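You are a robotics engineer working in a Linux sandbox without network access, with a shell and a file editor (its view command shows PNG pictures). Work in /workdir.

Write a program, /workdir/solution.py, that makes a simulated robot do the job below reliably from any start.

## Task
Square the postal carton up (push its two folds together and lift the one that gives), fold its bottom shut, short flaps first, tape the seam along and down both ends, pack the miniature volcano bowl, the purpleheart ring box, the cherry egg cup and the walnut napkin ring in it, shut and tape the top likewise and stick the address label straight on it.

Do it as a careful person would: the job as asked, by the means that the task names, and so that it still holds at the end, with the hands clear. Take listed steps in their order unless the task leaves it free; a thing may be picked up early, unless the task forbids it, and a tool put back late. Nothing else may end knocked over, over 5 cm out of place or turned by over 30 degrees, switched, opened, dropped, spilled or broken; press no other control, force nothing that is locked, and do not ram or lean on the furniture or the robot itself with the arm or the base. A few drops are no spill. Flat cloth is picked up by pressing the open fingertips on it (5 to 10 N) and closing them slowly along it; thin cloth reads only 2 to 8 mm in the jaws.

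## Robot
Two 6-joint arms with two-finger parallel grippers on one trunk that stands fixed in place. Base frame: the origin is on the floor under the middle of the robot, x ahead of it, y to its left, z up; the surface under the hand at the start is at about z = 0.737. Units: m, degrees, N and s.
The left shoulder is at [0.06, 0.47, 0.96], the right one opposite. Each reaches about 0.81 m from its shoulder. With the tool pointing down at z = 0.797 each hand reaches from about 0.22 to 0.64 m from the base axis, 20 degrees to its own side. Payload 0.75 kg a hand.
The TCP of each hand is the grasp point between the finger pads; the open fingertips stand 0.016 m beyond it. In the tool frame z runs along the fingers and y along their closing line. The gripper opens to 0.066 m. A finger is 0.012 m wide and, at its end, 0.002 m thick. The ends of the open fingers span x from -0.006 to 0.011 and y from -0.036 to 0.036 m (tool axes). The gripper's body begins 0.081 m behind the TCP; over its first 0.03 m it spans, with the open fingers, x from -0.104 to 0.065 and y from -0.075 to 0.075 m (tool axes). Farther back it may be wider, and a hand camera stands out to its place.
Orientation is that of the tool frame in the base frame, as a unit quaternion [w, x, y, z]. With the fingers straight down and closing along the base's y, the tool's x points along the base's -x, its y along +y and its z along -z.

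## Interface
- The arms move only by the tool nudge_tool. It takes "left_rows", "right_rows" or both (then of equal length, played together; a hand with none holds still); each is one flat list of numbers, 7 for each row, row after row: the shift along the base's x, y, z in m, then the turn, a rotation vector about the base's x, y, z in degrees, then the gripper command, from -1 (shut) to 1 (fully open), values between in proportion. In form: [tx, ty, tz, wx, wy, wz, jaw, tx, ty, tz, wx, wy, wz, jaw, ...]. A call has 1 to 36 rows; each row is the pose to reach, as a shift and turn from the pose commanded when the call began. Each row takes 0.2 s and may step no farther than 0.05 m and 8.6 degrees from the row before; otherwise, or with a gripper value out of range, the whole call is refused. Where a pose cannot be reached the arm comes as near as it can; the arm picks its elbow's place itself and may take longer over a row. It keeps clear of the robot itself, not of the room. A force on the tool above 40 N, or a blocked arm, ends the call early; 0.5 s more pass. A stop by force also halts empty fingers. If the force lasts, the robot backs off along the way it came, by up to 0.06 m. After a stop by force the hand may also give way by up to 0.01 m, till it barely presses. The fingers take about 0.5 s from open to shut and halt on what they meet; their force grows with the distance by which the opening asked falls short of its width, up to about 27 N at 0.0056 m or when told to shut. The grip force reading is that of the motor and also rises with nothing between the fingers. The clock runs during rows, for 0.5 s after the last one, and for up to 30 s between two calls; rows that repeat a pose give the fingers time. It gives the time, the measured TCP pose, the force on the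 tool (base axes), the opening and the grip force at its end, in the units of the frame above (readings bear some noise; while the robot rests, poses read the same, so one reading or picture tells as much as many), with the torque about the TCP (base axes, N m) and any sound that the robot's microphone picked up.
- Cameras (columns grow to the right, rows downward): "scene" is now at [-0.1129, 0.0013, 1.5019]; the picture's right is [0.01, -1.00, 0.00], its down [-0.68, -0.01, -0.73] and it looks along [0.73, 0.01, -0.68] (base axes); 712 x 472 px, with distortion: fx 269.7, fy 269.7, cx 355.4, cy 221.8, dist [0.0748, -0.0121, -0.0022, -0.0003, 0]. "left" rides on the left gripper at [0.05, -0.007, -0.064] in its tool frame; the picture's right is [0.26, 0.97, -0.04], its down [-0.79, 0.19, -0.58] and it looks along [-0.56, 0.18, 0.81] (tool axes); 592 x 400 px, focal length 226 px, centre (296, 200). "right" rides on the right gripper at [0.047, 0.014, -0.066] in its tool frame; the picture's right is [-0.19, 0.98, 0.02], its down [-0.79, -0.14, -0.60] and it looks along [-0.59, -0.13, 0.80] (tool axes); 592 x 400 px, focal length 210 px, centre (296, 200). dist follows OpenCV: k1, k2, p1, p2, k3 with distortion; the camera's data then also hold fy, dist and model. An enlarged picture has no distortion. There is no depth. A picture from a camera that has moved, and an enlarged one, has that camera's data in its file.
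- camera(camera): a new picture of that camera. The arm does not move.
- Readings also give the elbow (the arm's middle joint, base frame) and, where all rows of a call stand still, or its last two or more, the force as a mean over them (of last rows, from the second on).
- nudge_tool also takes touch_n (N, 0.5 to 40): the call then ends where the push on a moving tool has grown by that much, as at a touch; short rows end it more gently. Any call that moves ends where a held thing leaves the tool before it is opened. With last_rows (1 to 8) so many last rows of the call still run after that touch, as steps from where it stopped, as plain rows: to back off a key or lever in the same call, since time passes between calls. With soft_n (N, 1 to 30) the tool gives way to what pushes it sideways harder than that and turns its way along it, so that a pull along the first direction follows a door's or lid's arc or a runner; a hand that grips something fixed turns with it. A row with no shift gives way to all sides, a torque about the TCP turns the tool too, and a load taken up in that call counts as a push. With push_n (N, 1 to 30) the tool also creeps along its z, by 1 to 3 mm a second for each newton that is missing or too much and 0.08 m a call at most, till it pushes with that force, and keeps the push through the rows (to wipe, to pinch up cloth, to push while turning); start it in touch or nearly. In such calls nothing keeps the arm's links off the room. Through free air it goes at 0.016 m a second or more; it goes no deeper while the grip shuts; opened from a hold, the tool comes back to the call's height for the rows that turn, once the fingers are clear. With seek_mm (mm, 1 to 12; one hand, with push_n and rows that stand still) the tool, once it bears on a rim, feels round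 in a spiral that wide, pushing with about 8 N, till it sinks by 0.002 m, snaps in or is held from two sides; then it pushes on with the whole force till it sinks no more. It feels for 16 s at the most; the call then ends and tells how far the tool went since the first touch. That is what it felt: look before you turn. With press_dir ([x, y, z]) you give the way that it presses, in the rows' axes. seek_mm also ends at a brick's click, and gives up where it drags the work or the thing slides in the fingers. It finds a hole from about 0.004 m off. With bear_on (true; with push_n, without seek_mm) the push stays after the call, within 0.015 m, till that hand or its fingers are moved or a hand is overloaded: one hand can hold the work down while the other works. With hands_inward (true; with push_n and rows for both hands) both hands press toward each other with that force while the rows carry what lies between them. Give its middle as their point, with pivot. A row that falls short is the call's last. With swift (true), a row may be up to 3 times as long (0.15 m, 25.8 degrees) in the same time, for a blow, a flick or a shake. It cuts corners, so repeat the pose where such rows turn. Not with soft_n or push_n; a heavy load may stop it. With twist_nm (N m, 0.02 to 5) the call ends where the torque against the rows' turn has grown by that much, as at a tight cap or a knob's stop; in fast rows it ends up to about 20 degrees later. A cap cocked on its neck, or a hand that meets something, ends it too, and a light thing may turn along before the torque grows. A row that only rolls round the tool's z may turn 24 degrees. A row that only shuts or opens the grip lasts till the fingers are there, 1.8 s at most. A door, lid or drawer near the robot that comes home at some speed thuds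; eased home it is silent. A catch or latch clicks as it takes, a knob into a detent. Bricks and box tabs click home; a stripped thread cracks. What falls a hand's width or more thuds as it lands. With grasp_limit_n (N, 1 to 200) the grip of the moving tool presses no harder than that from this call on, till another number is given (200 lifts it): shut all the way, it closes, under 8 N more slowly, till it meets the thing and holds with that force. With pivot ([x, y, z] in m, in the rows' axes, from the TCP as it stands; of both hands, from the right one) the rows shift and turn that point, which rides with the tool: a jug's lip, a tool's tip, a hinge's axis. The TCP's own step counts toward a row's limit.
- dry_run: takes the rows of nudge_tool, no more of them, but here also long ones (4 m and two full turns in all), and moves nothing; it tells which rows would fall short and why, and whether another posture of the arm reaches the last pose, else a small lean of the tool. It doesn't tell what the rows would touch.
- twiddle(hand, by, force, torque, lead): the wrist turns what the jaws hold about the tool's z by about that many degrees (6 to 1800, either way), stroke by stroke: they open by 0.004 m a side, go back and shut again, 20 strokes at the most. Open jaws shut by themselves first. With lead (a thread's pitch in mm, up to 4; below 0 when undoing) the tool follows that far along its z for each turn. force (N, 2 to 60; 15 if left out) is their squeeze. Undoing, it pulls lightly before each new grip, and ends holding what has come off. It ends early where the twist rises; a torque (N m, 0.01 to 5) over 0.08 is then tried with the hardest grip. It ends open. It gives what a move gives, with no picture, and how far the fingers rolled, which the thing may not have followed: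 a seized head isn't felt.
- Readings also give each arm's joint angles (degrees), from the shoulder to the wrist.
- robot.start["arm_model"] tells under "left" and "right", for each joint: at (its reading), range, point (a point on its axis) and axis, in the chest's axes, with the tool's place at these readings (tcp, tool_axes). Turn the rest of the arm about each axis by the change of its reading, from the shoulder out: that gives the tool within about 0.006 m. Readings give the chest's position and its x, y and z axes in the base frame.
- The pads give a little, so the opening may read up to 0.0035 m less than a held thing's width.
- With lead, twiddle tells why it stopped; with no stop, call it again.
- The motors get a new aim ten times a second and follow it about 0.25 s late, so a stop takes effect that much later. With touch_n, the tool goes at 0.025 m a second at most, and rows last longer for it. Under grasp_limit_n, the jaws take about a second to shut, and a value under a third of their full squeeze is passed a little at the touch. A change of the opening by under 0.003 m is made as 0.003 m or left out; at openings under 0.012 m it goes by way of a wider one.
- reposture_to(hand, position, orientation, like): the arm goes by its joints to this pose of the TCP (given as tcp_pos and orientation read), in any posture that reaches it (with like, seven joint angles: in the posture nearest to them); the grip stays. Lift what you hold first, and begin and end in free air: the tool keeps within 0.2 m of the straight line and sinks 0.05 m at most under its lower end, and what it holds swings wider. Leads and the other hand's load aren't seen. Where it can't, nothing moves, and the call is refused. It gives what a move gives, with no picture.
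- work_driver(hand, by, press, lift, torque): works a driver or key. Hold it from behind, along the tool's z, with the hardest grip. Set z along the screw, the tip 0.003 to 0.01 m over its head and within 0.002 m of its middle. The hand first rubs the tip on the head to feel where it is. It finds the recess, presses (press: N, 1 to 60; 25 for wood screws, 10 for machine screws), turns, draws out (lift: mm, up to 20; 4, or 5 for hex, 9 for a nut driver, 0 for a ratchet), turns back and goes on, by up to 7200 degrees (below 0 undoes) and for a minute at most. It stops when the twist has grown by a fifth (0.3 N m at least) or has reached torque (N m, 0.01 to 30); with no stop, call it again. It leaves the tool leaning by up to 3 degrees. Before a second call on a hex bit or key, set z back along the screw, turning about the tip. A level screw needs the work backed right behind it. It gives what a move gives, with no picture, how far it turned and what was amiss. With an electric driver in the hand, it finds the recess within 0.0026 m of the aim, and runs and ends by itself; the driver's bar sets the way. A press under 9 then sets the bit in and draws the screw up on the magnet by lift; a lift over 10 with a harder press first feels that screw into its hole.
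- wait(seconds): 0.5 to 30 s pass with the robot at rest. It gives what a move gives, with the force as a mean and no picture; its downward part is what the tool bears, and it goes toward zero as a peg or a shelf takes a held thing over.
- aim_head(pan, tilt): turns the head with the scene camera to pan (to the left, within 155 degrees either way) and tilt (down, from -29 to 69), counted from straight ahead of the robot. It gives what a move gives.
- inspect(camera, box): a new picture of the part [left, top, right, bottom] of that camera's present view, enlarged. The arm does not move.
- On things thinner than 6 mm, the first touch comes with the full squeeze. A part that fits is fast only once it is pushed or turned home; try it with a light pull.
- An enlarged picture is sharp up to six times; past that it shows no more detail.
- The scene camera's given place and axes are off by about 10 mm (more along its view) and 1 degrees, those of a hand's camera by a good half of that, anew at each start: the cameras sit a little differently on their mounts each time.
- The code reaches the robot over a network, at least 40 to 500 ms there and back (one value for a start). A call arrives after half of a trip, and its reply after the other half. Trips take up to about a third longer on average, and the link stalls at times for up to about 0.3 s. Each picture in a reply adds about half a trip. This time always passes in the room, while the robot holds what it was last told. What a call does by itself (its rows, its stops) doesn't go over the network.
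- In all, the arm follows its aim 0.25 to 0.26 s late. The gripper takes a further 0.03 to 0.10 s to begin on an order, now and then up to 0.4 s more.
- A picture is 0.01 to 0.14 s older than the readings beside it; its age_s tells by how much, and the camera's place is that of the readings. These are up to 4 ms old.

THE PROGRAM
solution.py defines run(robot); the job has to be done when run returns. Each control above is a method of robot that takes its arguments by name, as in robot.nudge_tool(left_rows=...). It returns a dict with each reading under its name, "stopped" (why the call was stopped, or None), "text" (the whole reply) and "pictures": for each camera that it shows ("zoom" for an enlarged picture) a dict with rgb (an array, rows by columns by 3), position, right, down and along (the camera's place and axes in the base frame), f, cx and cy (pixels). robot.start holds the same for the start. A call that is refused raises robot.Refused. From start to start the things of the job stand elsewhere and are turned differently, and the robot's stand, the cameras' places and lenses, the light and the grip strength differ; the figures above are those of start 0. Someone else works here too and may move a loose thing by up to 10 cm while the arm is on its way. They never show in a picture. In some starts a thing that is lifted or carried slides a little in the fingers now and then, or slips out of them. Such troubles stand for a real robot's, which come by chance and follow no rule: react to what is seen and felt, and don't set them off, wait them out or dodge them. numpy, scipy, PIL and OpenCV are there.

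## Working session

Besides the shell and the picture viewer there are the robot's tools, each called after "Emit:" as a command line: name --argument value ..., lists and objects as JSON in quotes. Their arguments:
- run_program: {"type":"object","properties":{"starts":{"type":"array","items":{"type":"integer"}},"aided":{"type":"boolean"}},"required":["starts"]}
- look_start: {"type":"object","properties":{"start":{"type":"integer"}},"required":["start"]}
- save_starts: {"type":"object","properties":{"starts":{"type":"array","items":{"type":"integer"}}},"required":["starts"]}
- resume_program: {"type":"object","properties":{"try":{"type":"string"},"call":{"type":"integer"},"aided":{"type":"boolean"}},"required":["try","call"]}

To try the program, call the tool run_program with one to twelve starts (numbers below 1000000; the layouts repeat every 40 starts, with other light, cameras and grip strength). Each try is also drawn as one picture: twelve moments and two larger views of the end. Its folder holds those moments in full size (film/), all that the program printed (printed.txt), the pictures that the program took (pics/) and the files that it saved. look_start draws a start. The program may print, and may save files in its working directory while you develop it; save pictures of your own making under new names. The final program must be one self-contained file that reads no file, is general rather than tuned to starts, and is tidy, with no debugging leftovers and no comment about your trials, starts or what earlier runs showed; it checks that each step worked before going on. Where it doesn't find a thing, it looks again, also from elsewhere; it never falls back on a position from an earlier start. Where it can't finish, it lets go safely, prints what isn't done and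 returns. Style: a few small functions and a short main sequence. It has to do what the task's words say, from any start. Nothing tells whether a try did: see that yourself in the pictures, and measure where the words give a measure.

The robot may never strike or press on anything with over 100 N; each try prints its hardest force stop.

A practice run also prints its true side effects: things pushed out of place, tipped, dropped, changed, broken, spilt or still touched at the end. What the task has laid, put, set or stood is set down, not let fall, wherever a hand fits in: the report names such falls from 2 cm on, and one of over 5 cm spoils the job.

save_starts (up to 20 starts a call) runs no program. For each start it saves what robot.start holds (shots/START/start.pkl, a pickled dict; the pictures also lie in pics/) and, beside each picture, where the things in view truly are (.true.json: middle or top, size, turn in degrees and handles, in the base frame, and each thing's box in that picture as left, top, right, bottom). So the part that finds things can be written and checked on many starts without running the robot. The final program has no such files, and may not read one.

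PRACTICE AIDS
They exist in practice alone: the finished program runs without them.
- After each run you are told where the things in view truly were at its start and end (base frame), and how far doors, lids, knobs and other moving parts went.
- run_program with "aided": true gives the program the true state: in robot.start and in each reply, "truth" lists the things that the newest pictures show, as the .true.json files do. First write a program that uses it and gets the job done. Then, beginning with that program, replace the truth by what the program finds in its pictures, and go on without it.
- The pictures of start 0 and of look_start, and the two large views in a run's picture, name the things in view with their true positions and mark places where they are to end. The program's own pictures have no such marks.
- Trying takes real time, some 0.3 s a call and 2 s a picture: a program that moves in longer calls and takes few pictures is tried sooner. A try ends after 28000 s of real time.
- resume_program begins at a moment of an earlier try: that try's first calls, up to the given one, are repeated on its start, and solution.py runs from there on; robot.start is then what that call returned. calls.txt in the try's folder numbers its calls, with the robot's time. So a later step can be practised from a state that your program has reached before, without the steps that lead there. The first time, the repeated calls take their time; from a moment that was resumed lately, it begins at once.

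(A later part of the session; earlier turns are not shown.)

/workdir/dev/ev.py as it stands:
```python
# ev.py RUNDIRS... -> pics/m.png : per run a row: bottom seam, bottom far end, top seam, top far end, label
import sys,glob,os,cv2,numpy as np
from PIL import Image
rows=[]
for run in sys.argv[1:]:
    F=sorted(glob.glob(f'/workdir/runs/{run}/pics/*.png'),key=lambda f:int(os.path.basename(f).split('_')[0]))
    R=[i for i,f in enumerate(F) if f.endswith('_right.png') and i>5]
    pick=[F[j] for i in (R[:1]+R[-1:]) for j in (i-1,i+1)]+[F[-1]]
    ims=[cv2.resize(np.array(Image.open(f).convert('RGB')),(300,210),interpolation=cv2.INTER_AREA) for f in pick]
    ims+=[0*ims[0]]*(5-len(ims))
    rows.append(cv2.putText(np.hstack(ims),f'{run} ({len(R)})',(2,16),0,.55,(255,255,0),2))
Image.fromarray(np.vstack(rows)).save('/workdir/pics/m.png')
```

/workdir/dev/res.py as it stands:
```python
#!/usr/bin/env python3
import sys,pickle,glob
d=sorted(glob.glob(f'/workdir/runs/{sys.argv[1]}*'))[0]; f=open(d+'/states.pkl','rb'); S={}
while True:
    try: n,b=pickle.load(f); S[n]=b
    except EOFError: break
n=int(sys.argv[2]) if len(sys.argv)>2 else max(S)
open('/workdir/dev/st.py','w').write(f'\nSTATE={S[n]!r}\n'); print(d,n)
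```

```bash
cd /workdir; cat dev/b.sh; ls -la src
```

```text
#!/bin/bash
# usage: b.sh [STOP] [RUN CALL]   (dev build)   |  b.sh final
cd /workdir
if [ "$1" == final ]; then cat src/?_*.py | grep -v '# dbg$' > solution.py
else cat src/?_*.py dev/hooks.py > solution.py; echo "STOP = ${1:-99}" >> solution.py
 [ -n "$2" ] && { dev/res.py $2 $3; cat dev/st.py >> solution.py; }
fi
python3 -m py_compile solution.py
total 120
drwxr-xr-x 2 agent agent  4096 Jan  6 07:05 .
drwxr-xr-x 9 agent agent  4096 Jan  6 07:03 ..
-rw-r--r-- 1 agent agent 10862 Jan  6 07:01 a_core.py
-rw-r--r-- 1 agent agent  5322 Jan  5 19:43 b_plan.py
-rw-r--r-- 1 agent agent  7334 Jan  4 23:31 c_vision.py
-rw-r--r-- 1 agent agent 16730 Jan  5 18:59 d_things.py
-rw-r--r-- 1 agent agent  7487 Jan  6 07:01 e_items.py
-rw-r--r-- 1 agent agent 20602 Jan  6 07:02 f_carton.py
-rw-r--r-- 1 agent agent 16577 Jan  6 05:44 g_tape.py
-rw-r--r-- 1 agent agent  4410 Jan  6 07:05 h_label.py
-rw-r--r-- 1 agent agent  3226 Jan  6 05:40 i_job.py
```

```bash
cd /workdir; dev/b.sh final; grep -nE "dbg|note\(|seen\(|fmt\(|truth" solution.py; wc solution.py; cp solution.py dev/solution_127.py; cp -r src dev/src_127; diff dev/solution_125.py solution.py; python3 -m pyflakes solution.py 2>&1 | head
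```

```text
 1751 11798 89440 solution.py
22a23,26
> class OutOfReach(Failed):
>     """No hand can take an item to where it is wanted."""
> 
> 
872,873c876,877
<     if room(arm, grip) < -0.3:
<         raise Failed(f"the {name} is out of reach")
---
>     if room(arm, grip) < -0.3 or room(arm, place) < -8:
>         raise OutOfReach(f"the {name} is out of reach")
1075c1079
<     """Shift the items that lack room, as far toward the robot as may be."""
---
>     """Shift the items that lack room, as far toward the robot as may be; if need be, by way of a spot that both hands reach."""
1079c1083,1088
<             shift_item(g, name, lambda item: 40 * min(room(item), 0.014) - item.centre @ (2, 1, 0), lambda item: room(item) > lack + 0.01)
---
>             aside = lambda item: 40 * min(room(item), 0.014) - item.centre @ (2, 1, 0), lambda item: room(item) > lack + 0.01
>             try:
>                 shift_item(g, name, *aside)
>             except OutOfReach:
>                 shift_item(g, name, lambda item: -3 * norm(item.centre[:2] - (0.32, 0.04)))
>                 shift_item(g, name, *aside)
1209,1210c1218,1219
< def centre_box(g):
<     """Take the upright box back to the bench if it has got away from there. Once it has a bottom, it is slid.
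---
> def move_box(g, spot):
>     """Take the upright box to a spot. Once it has a bottom, it is slid.
1212a1222,1224
>     box, solids = g.carton, g.solids("carton")
>     to, pitch = box._replace(centre=np.array([*spot[:2], box.centre[2]]), yaw=SEAM), 25 if box.base else 7
> 
1216c1228
<         return min(0.3, *(ease(arm, [pose], g.solids("carton")) for at in way for out in (0, 0.03)
---
>         return min(0.3, *(ease(arm, [pose], solids) for at in way for out in (0, 0.03)
1217a1230,1237
>     way = max(([(on.centre + 0.025 * Z - back * on.seam, on.seam, 90) for on in (box._replace(yaw=box.yaw + skew), to)]
>                for skew in (0, 8, 16) for back in (0, 0.03, 0.06)), key=mark)
>     carry_box(g, way, pitch, 0 if box.base else 0.018)
>     see_carton(g, to, box)
> 
> 
> def centre_box(g):
>     """Take the upright box back to the bench if it has got away from there."""
1220,1224c1240
<         to, pitch = box._replace(centre=np.array([*bench[:2], box.centre[2]]), yaw=SEAM), 25 if box.base else 7
<         way = max(([(on.centre + 0.025 * Z - back * on.seam, on.seam, 90) for on in (box._replace(yaw=box.yaw + skew), to)]
<                    for skew in (0, 8, 16) for back in (0, 0.03, 0.06)), key=mark)
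<         carry_box(g, way, pitch, 0 if box.base else 0.018)
<         see_carton(g, to, box)
---
>         move_box(g, bench)
1598c1614
<     (match, label), solids = see_label(g, above(g.see("label feeder").pose, FEEDER)), g.solids("label feeder")
---
>     (match, label), yaws = see_label(g, above(g.see("label feeder").pose, FEEDER)), range(-25, 26, 5)
1603c1619
<         poses = on_label(label, yaw, 18, 0, 0.05), on_label(label, yaw, 18, 0)
---
>         poses, solids = [on_label(label, yaw, 18, 0, back) for back in (0.05, 0)], g.solids("label feeder")
1605c1621,1623
<     yaw = max(range(-25, 26, 5), key=mark)
---
>     if clearance(on_label(label, max(yaws, key=mark), 18, 0, 0.05), [g.things["carton"].solid]) < 0.008:
>         move_box(g, bench_place(g).centre - 0.015 * Y)
>     yaw = max(yaws, key=mark)
python3.13: No module named pyflakes
```

```bash
cd /workdir/dev; ls ../runs | tail -15; OMP_NUM_THREADS=1 timeout 500 python3 ev.py 125_start424 125_start425 125_start426 125_start427 125_start428 125_start429
```

```text
123_start423
124_start421
125_start424
125_start425
125_start426
125_start427
125_start428
125_start429
125_start430
125_start431
125_start432
125_start433
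125_start434
125_start435
126_start432
```

```bash
cd /workdir; cmp solution.py dev/solution_127.py && echo same; ls -la pics/m.png; ls runs | tail -3
```

```text
same
-rw-r--r-- 1 agent agent 2071391 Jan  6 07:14 pics/m.png
125_start434
125_start435
126_start432
```

View /workdir/pics/m.png

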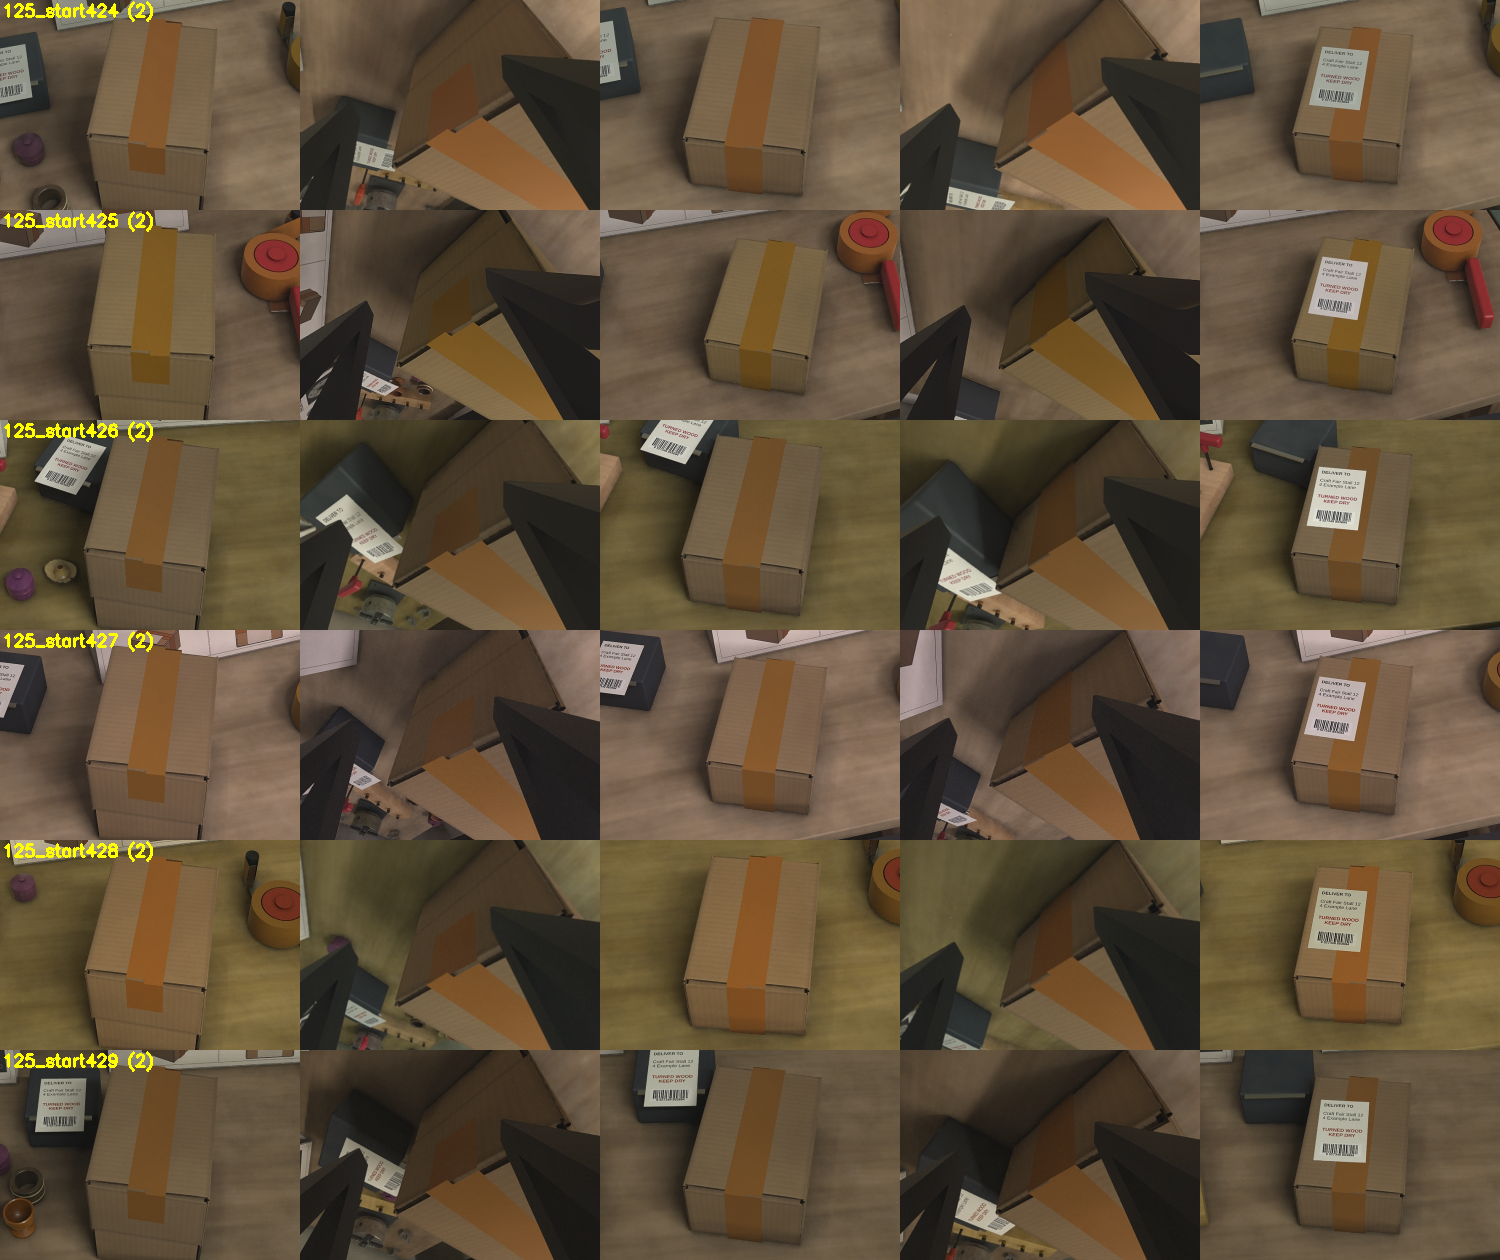

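Emit:
run_program --starts '[436,437,438,439,472,475,461,470,471,455,453,468]'

```text
start 436: the program ran to its end; ended at 1380 s after 692 calls; force stops 0; side effects: none; picture: runs/127_start436/film.png
truly, at the start (base frame, m): postal carton middle [0.348, -0.141, 0.74], turned -85.0 degrees; miniature volcano bowl middle [0.459, 0.031, 0.75], turned 154.0 degrees; postal carton inside top [0.304, -0.145, 0.817], turned -85.0 degrees; purpleheart ring box middle [0.366, 0.168, 0.759], turned 149.0 degrees; cherry egg cup middle [0.366, 0.07, 0.758], turned 24.0 degrees; walnut napkin ring middle [0.442, 0.109, 0.754], turned -91.0 degrees; address label middle [0.595, 0.055, 0.814], turned -104.0 degrees; postal carton left wall middle [0.345, -0.111, 0.747], turned to 2.0 degrees (shut 90.0, open 0.0); postal carton back wall middle [0.362, -0.29, 0.749], turned to 178.0 degrees (shut 90.0, open 0.0); postal carton front top flap middle [0.437, -0.133, 0.74], turned to 0.0 degrees (shut 90.0, open 0.0); postal carton left top flap middle [0.43, -0.103, 0.747], turned to 0.0 degrees (shut 90.0, open 0.0); postal carton back top flap middle [0.45, -0.282, 0.749], turned to 0.0 degrees (shut 90.0, open 0.0); postal carton front bottom flap middle [0.26, -0.149, 0.74], turned to 0.0 degrees (shut 90.0, open 0.0); postal carton left bottom flap middle [0.261, -0.119, 0.747], turned to 0.0 degrees (shut 90.0, open 0.0); postal carton back bottom flap middle [0.273, -0.298, 0.749], turned to 0.0 degrees (shut 90.0, open 0.0); red tape gun middle [0.433, -0.491, 0.767], turned 48.0 degrees
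truly, at the end (base frame, m): postal carton middle [0.423, -0.016, 0.791], turned -17.0 degrees; miniature volcano bowl middle [0.377, -0.052, 0.757], turned 111.0 degrees; postal carton inside top [0.401, -0.09, 0.746], turned -17.0 degrees; purpleheart ring box middle [0.434, -0.061, 0.765], turned 120.0 degrees; cherry egg cup middle [0.384, -0.114, 0.761], turned 162.0 degrees; walnut napkin ring middle [0.442, -0.141, 0.761], turned 126.0 degrees; address label middle [0.412, -0.063, 0.843], turned -106.0 degrees; dovetail jaw middle [0.346, 0.52, 0.752], turned -29.0 degrees; dovetail jaw middle [0.461, 0.515, 0.752], turned 64.0 degrees; dovetail jaw middle [0.39, 0.633, 0.752], turned 29.0 degrees; red tape gun middle [0.426, -0.496, 0.767], turned 45.0 degrees; screw rack middle [0.496, 0.244, 0.757], turned -90.0 degrees; dovetail jaw middle [0.556, 0.583, 0.752], turned 93.0 degrees; red hex key middle [0.596, 0.245, 0.795], turned -90.0 degrees; postal carton back top flap middle [0.394, -0.128, 0.841], turned to 90.2 degrees (shut 90.0, open 0.0); postal carton back wall middle [0.383, -0.165, 0.791], turned to 92.0 degrees (shut 90.0, open 0.0)
truly, parts that move: postal carton left wall turns from 90 (shut) to 0 (open) degrees: 2 at the start, 2 to 135 on the way, 88 at the end; postal carton back wall turns from 90 (shut) to 0 (open) degrees: 178 at the start, 45 to 178 on the way, 92 at the end; postal carton front top flap turns from 90 (shut) to 0 (open) degrees: 0 at the start, -42 to 90.3 on the way, 90.3 at the end; postal carton left top flap turns from 90 (shut) to 0 (open) degrees: 0 at the start, 0 to 154.6 on the way, 91 at the end; postal carton back top flap turns from 90 (shut) to 0 (open) degrees: 0 at the start, -48.1 to 90.3 on the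 way, 90.2 at the end; postal carton front bottom flap turns from 90 (shut) to 0 (open) degrees: 0 at the start, 0 to 90.5 on the way, 90 at the end; postal carton left bottom flap turns from 90 (shut) to 0 (open) degrees: 0 at the start, 0 to 154 on the way, 89.7 at the end; postal carton back bottom flap turns from 90 (shut) to 0 (open) degrees: 0 at the start, -10.9 to 90.5 on the way, 90 at the end
The carton is packed, taped and labelled.

start 437: the program ran to its end; ended at 1471 s after 722 calls; force stops 0; side effects: none; picture: runs/127_start437/film.png
truly, at the start (base frame, m): postal carton middle [0.436, -0.135, 0.736], turned -83.0 degrees; miniature volcano bowl middle [0.504, 0.003, 0.746], turned -122.0 degrees; postal carton inside top [0.392, -0.14, 0.813], turned -83.0 degrees; purpleheart ring box middle [0.324, 0.14, 0.756], turned 10.0 degrees; cherry egg cup middle [0.514, 0.127, 0.756], turned 144.0 degrees; walnut napkin ring middle [0.384, 0.031, 0.751], turned -77.0 degrees; address label middle [0.606, 0.073, 0.81], turned -84.0 degrees; jaw screw middle [0.446, 0.222, 0.768], turned 178.0 degrees; jaw screw middle [0.492, 0.221, 0.768], turned 178.0 degrees; postal carton back wall middle [0.454, -0.284, 0.745], turned to 178.0 degrees (shut 90.0, open 0.0); postal carton back bottom flap middle [0.366, -0.294, 0.745], turned to 0.0 degrees (shut 90.0, open 0.0); jaw screw middle [0.538, 0.219, 0.768], turned 178.0 degrees; postal carton front bottom flap middle [0.348, -0.146, 0.736], turned to 0.0 degrees (shut 90.0, open 0.0); postal carton left wall middle [0.433, -0.105, 0.743], turned to 2.0 degrees (shut 90.0, open 0.0); screw rack middle [0.538, 0.219, 0.753], turned -92.0 degrees; postal carton left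 bottom flap middle [0.349, -0.115, 0.743], turned to 0.0 degrees (shut 90.0, open 0.0)
truly, at the end (base frame, m): postal carton middle [0.434, -0.054, 0.787], turned -22.0 degrees; miniature volcano bowl middle [0.374, -0.076, 0.753], turned -71.0 degrees; postal carton inside top [0.405, -0.126, 0.742], turned -22.0 degrees; purpleheart ring box middle [0.434, -0.089, 0.762], turned -45.0 degrees; cherry egg cup middle [0.386, -0.147, 0.761], turned -82.0 degrees; walnut napkin ring middle [0.437, -0.176, 0.758], turned 157.0 degrees; address label middle [0.417, -0.101, 0.839], turned -111.0 degrees; dovetail jaw middle [0.377, 0.424, 0.748], turned 7.0 degrees; dovetail jaw middle [0.443, 0.542, 0.748], turned 24.0 degrees; red tape gun middle [0.461, -0.455, 0.763], turned -15.0 degrees; dovetail jaw middle [0.53, 0.49, 0.748], turned 96.0 degrees; jaw screw middle [0.446, 0.222, 0.768], turned 178.0 degrees; jaw screw middle [0.492, 0.221, 0.768], turned 178.0 degrees; postal carton back top flap middle [0.393, -0.163, 0.837], turned to 90.1 degrees (shut 90.0, open 0.0); postal carton back wall middle [0.379, -0.198, 0.787], turned to 91.0 degrees (shut 90.0, open 0.0); postal carton right top flap middle [0.47, -0.152, 0.834], turned to 89.8 degrees (shut 90.0, open 0.0)
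truly, parts that move: postal carton back wall turns from 90 (shut) to 0 (open) degrees: 178 at the start, 45 to 178 on the way, 91 at the end; postal carton back bottom flap turns from 90 (shut) to 0 (open) degrees: 0 at the start, -11.7 to 90.5 on the way, 90 at the end; postal carton front bottom flap turns from 90 (shut) to 0 (open) degrees: 0 at the start, -1.3 to 90.5 on the way, 90 at the end; postal carton left wall turns from 90 (shut) to 0 (open) degrees: 2 at the start, 2 to 135 on the way, 89 at the end; postal carton left bottom flap turns from 90 (shut) to 0 (open) degrees: 0 at the start, 0 to 151.9 on the way, 89.7 at the end; postal carton left top flap turns from 90 (shut) to 0 (open) degrees: 0 at the start, -0.8 to 152.7 on the way, 90 at the end; postal carton front top flap turns from 90 (shut) to 0 (open) degrees: 0 at the start, -39.2 to 90.3 on the way, 90.1 at the end; postal carton back top flap turns from 90 (shut) to 0 (open) degrees: 0 at the start, -44.4 to 90.3 on the way, 90.1 at the end
The carton is packed, taped and labelled.

start 438: the program ran to its end; ended at 1364 s after 665 calls; force stops 0; side effects: none; picture: runs/127_start438/film.png
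truly, at the start (base frame, m): postal carton middle [0.45, -0.13, 0.739], turned -67.0 degrees; miniature volcano bowl middle [0.315, 0.2, 0.749], turned 156.0 degrees; postal carton inside top [0.409, -0.147, 0.816], turned -67.0 degrees; purpleheart ring box middle [0.496, 0.18, 0.76], turned 62.0 degrees; cherry egg cup middle [0.384, 0.042, 0.757], turned 163.0 degrees; walnut napkin ring middle [0.419, 0.105, 0.753], turned 177.0 degrees; address label middle [0.625, 0.103, 0.813], turned -121.0 degrees; postal carton left bottom flap middle [0.36, -0.135, 0.746], turned to 0.0 degrees (shut 90.0, open 0.0); postal carton front bottom flap middle [0.368, -0.164, 0.739], turned to 0.0 degrees (shut 90.0, open 0.0); postal carton left wall middle [0.439, -0.102, 0.746], turned to 2.0 degrees (shut 90.0, open 0.0); postal carton back bottom flap middle [0.427, -0.302, 0.748], turned to 0.0 degrees (shut 90.0, open 0.0); red hex key middle [0.561, 0.307, 0.795], turned -107.0 degrees; postal carton back wall middle [0.508, -0.268, 0.748], turned to 178.0 degrees (shut 90.0, open 0.0); jaw screw middle [0.466, 0.335, 0.772], turned 163.0 degrees; jaw screw middle [0.421, 0.348, 0.772], turned 163.0 degrees; postal carton left top flap middle [0.517, -0.069, 0.746], turned to 0.0 degrees (shut 90.0, open 0.0)
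truly, at the end (base frame, m): postal carton middle [0.431, -0.032, 0.79], turned -18.0 degrees; miniature volcano bowl middle [0.383, -0.063, 0.756], turned 108.0 degrees; postal carton inside top [0.407, -0.105, 0.745], turned -18.0 degrees; purpleheart ring box middle [0.436, -0.078, 0.765], turned 35.0 degrees; cherry egg cup middle [0.392, -0.125, 0.761], turned -53.0 degrees; walnut napkin ring middle [0.449, -0.154, 0.76], turned 39.0 degrees; address label middle [0.419, -0.079, 0.843], turned -108.0 degrees; jaw screw middle [0.377, 0.361, 0.772], turned 163.0 degrees; jaw screw middle [0.421, 0.348, 0.772], turned 163.0 degrees; dovetail jaw middle [0.407, 0.466, 0.751], turned -39.0 degrees; jaw screw middle [0.466, 0.335, 0.772], turned 163.0 degrees; screw rack middle [0.466, 0.335, 0.756], turned -107.0 degrees; dovetail jaw middle [0.336, 0.648, 0.751], turned 95.0 degrees; red hex key middle [0.561, 0.307, 0.795], turned -107.0 degrees; dovetail jaw middle [0.502, 0.659, 0.751], turned 133.0 degrees; red tape gun middle [0.564, -0.417, 0.767], turned 7.0 degrees
truly, parts that move: postal carton left bottom flap turns from 90 (shut) to 0 (open) degrees: 0 at the start, 0 to 156.5 on the way, 89.7 at the end; postal carton front bottom flap turns from 90 (shut) to 0 (open) degrees: 0 at the start, -0.3 to 90.4 on the way, 90 at the end; postal carton left wall turns from 90 (shut) to 0 (open) degrees: 2 at the start, 2 to 135 on the way, 88.1 at the end; postal carton back bottom flap turns from 90 (shut) to 0 (open) degrees: 0 at the start, -14.8 to 90.4 on the way, 90 at the end; postal carton back wall turns from 90 (shut) to 0 (open) degrees: 178 at the start, 45 to 178 on the way, 91.9 at the end; postal carton left top flap turns from 90 (shut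) to 0 (open) degrees: 0 at the start, 0 to 150.4 on the way, 90 at the end; postal carton front top flap turns from 90 (shut) to 0 (open) degrees: 0 at the start, -34.3 to 90.3 on the way, 90.3 at the end; postal carton back top flap turns from 90 (shut) to 0 (open) degrees: 0 at the start, -43.9 to 90.3 on the way, 90.2 at the end
The carton is packed, taped and labelled.

start 439: the program ran to its end; ended at 1573 s after 711 calls; force stops 0; side effects: none; picture: runs/127_start439/film.png
truly, at the start (base frame, m): postal carton middle [0.347, -0.133, 0.732], turned -59.0 degrees; miniature volcano bowl middle [0.34, 0.139, 0.741], turned -136.0 degrees; postal carton inside top [0.308, -0.156, 0.809], turned -59.0 degrees; purpleheart ring box middle [0.458, 0.109, 0.752], turned -95.0 degrees; cherry egg cup middle [0.298, 0.045, 0.749], turned -16.0 degrees; walnut napkin ring middle [0.477, 0.014, 0.747], turned -4.0 degrees; address label middle [0.57, 0.066, 0.806], turned -71.0 degrees; postal carton back wall middle [0.423, -0.262, 0.741], turned to 178.0 degrees (shut 90.0, open 0.0); red hex key middle [0.538, 0.182, 0.787], turned -133.0 degrees; postal carton back top flap middle [0.5, -0.217, 0.741], turned to 0.0 degrees (shut 90.0, open 0.0); postal carton back bottom flap middle [0.347, -0.308, 0.741], turned to 0.0 degrees (shut 90.0, open 0.0); postal carton left top flap middle [0.405, -0.064, 0.739], turned to 0.0 degrees (shut 90.0, open 0.0); red tape gun middle [0.449, -0.488, 0.759], turned -29.0 degrees; postal carton left wall middle [0.331, -0.107, 0.739], turned to 2.0 degrees (shut 90.0, open 0.0); postal carton front top flap middle [0.423, -0.088, 0.732], turned to 0.0 degrees (shut 90.0, open 0.0); jaw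 screw middle [0.431, 0.281, 0.764], turned 137.0 degrees
truly, at the end (base frame, m): postal carton middle [0.42, -0.063, 0.783], turned -18.0 degrees; miniature volcano bowl middle [0.371, -0.095, 0.748], turned -88.0 degrees; postal carton inside top [0.396, -0.135, 0.738], turned -18.0 degrees; purpleheart ring box middle [0.425, -0.11, 0.758], turned -113.0 degrees; cherry egg cup middle [0.377, -0.156, 0.753], turned 147.0 degrees; walnut napkin ring middle [0.435, -0.182, 0.754], turned -148.0 degrees; address label middle [0.405, -0.11, 0.835], turned -108.0 degrees; dovetail jaw middle [0.367, 0.428, 0.744], turned -56.0 degrees; jaw screw middle [0.397, 0.312, 0.764], turned 137.0 degrees; dovetail jaw middle [0.39, 0.527, 0.744], turned 54.0 degrees; jaw screw middle [0.431, 0.281, 0.764], turned 137.0 degrees; red tape gun middle [0.443, -0.492, 0.759], turned -30.0 degrees; screw rack middle [0.464, 0.25, 0.749], turned -133.0 degrees; dovetail jaw middle [0.482, 0.631, 0.744], turned 91.0 degrees; postal carton back top flap middle [0.386, -0.173, 0.833], turned to 90.2 degrees (shut 90.0, open 0.0); red hex key middle [0.538, 0.182, 0.787], turned -133.0 degrees
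truly, parts that move: postal carton back wall turns from 90 (shut) to 0 (open) degrees: 178 at the start, 45 to 178 on the way, 91.1 at the end; postal carton back top flap turns from 90 (shut) to 0 (open) degrees: 0 at the start, -47.3 to 90.3 on the way, 90.2 at the end; postal carton back bottom flap turns from 90 (shut) to 0 (open) degrees: 0 at the start, -15.1 to 90.5 on the way, 90 at the end; postal carton left top flap turns from 90 (shut) to 0 (open) degrees: 0 at the start, 0 to 152.1 on the way, 90 at the end; postal carton left wall turns from 90 (shut) to 0 (open) degrees: 2 at the start, 2 to 135 on the way, 88.9 at the end; postal carton front top flap turns from 90 (shut) to 0 (open) degrees: 0 at the start, -39.4 to 90.3 on the way, 90.3 at the end; postal carton left bottom flap turns from 90 (shut) to 0 (open) degrees: 0 at the start, 0 to 156.7 on the way, 89.7 at the end; postal carton front bottom flap turns from 90 (shut) to 0 (open) degrees: 0 at the start, -1.1 to 90.5 on the way, 90 at the end
The carton is packed, taped and labelled.

start 472: the program ran to its end; ended at 1634 s after 757 calls; force stops 0; side effects: none; picture: runs/127_start472/film.png
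truly, at the start (base frame, m): postal carton middle [0.387, -0.12, 0.736], turned -85.0 degrees; miniature volcano bowl middle [0.354, 0.169, 0.744], turned 24.0 degrees; postal carton inside top [0.343, -0.124, 0.813], turned -85.0 degrees; purpleheart ring box middle [0.426, 0.078, 0.755], turned -48.0 degrees; cherry egg cup middle [0.573, -0.07, 0.753], turned 69.0 degrees; walnut napkin ring middle [0.308, 0.082, 0.751], turned -1.0 degrees; address label middle [0.549, 0.115, 0.809], turned -99.0 degrees; jaw screw middle [0.389, 0.273, 0.768], turned -177.0 degrees; jaw screw middle [0.343, 0.271, 0.768], turned -177.0 degrees; jaw screw middle [0.435, 0.276, 0.768], turned -177.0 degrees; red hex key middle [0.534, 0.282, 0.791], turned -87.0 degrees; jaw screw middle [0.48, 0.278, 0.768], turned -177.0 degrees; screw rack middle [0.435, 0.276, 0.753], turned -87.0 degrees; label feeder middle [0.575, 0.111, 0.772], turned -99.0 degrees; postal carton left bottom flap middle [0.3, -0.098, 0.743], turned to 0.0 degrees (shut 90.0, open 0.0); postal carton front bottom flap middle [0.299, -0.128, 0.736], turned to 0.0 degrees (shut 90.0, open 0.0)
truly, at the end (base frame, m): postal carton middle [0.423, -0.047, 0.787], turned -20.0 degrees; miniature volcano bowl middle [0.373, -0.079, 0.751], turned 98.0 degrees; postal carton inside top [0.398, -0.119, 0.742], turned -20.0 degrees; purpleheart ring box middle [0.427, -0.096, 0.761], turned -87.0 degrees; cherry egg cup middle [0.38, -0.144, 0.756], turned -94.0 degrees; walnut napkin ring middle [0.435, -0.172, 0.758], turned -148.0 degrees; address label middle [0.408, -0.094, 0.839], turned -110.0 degrees; dovetail jaw middle [0.28, 0.531, 0.748], turned 25.0 degrees; dovetail jaw middle [0.404, 0.546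, 0.748], turned 51.0 degrees; jaw screw middle [0.343, 0.271, 0.768], turned -177.0 degrees; dovetail jaw middle [0.308, 0.607, 0.748], turned 47.0 degrees; jaw screw middle [0.389, 0.273, 0.768], turned -177.0 degrees; jaw screw middle [0.435, 0.276, 0.768], turned -177.0 degrees; red hex key middle [0.534, 0.282, 0.791], turned -87.0 degrees; screw rack middle [0.435, 0.276, 0.753], turned -87.0 degrees; red tape gun middle [0.442, -0.439, 0.763], turned -35.0 degrees
truly, parts that move: postal carton left bottom flap turns from 90 (shut) to 0 (open) degrees: 0 at the start, 0 to 153.4 on the way, 89.7 at the end; postal carton front bottom flap turns from 90 (shut) to 0 (open) degrees: 0 at the start, -0.8 to 90.4 on the way, 90 at the end; postal carton left wall turns from 90 (shut) to 0 (open) degrees: 2 at the start, 2 to 135 on the way, 89 at the end; postal carton left top flap turns from 90 (shut) to 0 (open) degrees: 0 at the start, 0 to 153.3 on the way, 90 at the end; postal carton front top flap turns from 90 (shut) to 0 (open) degrees: 0 at the start, -34.8 to 90.3 on the way, 90.3 at the end; postal carton back top flap turns from 90 (shut) to 0 (open) degrees: 0 at the start, -45.4 to 90.3 on the way, 90.1 at the end; postal carton back wall turns from 90 (shut) to 0 (open) degrees: 178 at the start, 45 to 178 on the way, 91 at the end; postal carton back bottom flap turns from 90 (shut) to 0 (open) degrees: 0 at the start, -14.3 to 90.4 on the way, 90 at the end
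The carton is packed, taped and labelled.

start 475: the program ran to its end; ended at 1502 s after 713 calls; force stops 0; side effects: none; picture: runs/127_start475/film.png
truly, at the start (base frame, m): postal carton middle [0.379, -0.138, 0.737], turned -82.0 degrees; miniature volcano bowl middle [0.486, 0.12, 0.746], turned 51.0 degrees; postal carton inside top [0.334, -0.144, 0.813], turned -82.0 degrees; purpleheart ring box middle [0.399, 0.055, 0.754], turned 91.0 degrees; cherry egg cup middle [0.318, 0.171, 0.755], turned 85.0 degrees; walnut napkin ring middle [0.47, 0.049, 0.751], turned -162.0 degrees; address label middle [0.62, 0.034, 0.81], turned -68.0 degrees; postal carton left wall middle [0.375, -0.108, 0.743], turned to 2.0 degrees (shut 90.0, open 0.0); postal carton back wall middle [0.399, -0.287, 0.746], turned to 178.0 degrees (shut 90.0, open 0.0); postal carton left bottom flap middle [0.29, -0.12, 0.743], turned to 0.0 degrees (shut 90.0, open 0.0); postal carton front bottom flap middle [0.291, -0.15, 0.737], turned to 0.0 degrees (shut 90.0, open 0.0); postal carton left top flap middle [0.459, -0.097, 0.743], turned to 0.0 degrees (shut 90.0, open 0.0); postal carton front top flap middle [0.467, -0.126, 0.737], turned to 0.0 degrees (shut 90.0, open 0.0); postal carton back bottom flap middle [0.311, -0.299, 0.746], turned to 0.0 degrees (shut 90.0, open 0.0); postal carton back top flap middle [0.487, -0.275, 0.746], turned to 0.0 degrees (shut 90.0, open 0.0); jaw screw middle [0.432, 0.324, 0.769], turned 148.0 degrees
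truly, at the end (base frame, m): postal carton middle [0.428, -0.067, 0.787], turned -20.0 degrees; miniature volcano bowl middle [0.377, -0.1, 0.753], turned 106.0 degrees; postal carton inside top [0.402, -0.139, 0.743], turned -20.0 degrees; purpleheart ring box middle [0.437, -0.114, 0.76], turned 85.0 degrees; cherry egg cup middle [0.385, -0.158, 0.759], turned -123.0 degrees; walnut napkin ring middle [0.44, -0.194, 0.758], turned 81.0 degrees; address label middle [0.412, -0.117, 0.84], turned -109.0 degrees; jaw screw middle [0.432, 0.324, 0.769], turned 148.0 degrees; dovetail jaw middle [0.448, 0.438, 0.748], turned 9.0 degrees; dovetail jaw middle [0.403, 0.61, 0.748], turned 114.0 degrees; red tape gun middle [0.421, -0.463, 0.764], turned 15.0 degrees; jaw screw middle [0.51, 0.276, 0.769], turned 148.0 degrees; dovetail jaw middle [0.529, 0.553, 0.748], turned 65.0 degrees; screw rack middle [0.51, 0.276, 0.753], turned -122.0 degrees; postal carton back top flap middle [0.392, -0.176, 0.838], turned to 90.1 degrees (shut 90.0, open 0.0); postal carton back wall middle [0.379, -0.212, 0.787], turned to 91.0 degrees (shut 90.0, open 0.0)
truly, parts that move: postal carton left wall turns from 90 (shut) to 0 (open) degrees: 2 at the start, 2 to 135 on the way, 89 at the end; postal carton back wall turns from 90 (shut) to 0 (open) degrees: 178 at the start, 45 to 178 on the way, 91 at the end; postal carton left bottom flap turns from 90 (shut) to 0 (open) degrees: 0 at the start, 0 to 154.2 on the way, 89.7 at the end; postal carton front bottom flap turns from 90 (shut) to 0 (open) degrees: 0 at the start, 0 to 90.5 on the way, 90 at the end; postal carton left top flap turns from 90 (shut) to 0 (open) degrees: 0 at the start, 0 to 153.3 on the way, 90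 at the end; postal carton front top flap turns from 90 (shut) to 0 (open) degrees: 0 at the start, -34.2 to 90.3 on the way, 90.3 at the end; postal carton back bottom flap turns from 90 (shut) to 0 (open) degrees: 0 at the start, -10.2 to 90.5 on the way, 90 at the end; postal carton back top flap turns from 90 (shut) to 0 (open) degrees: 0 at the start, -45.7 to 90.3 on the way, 90.1 at the end
The carton is packed, taped and labelled.

start 461: the program ran to its end; ended at 1409 s after 674 calls; force stops 0; side effects: none; picture: runs/127_start461/film.png
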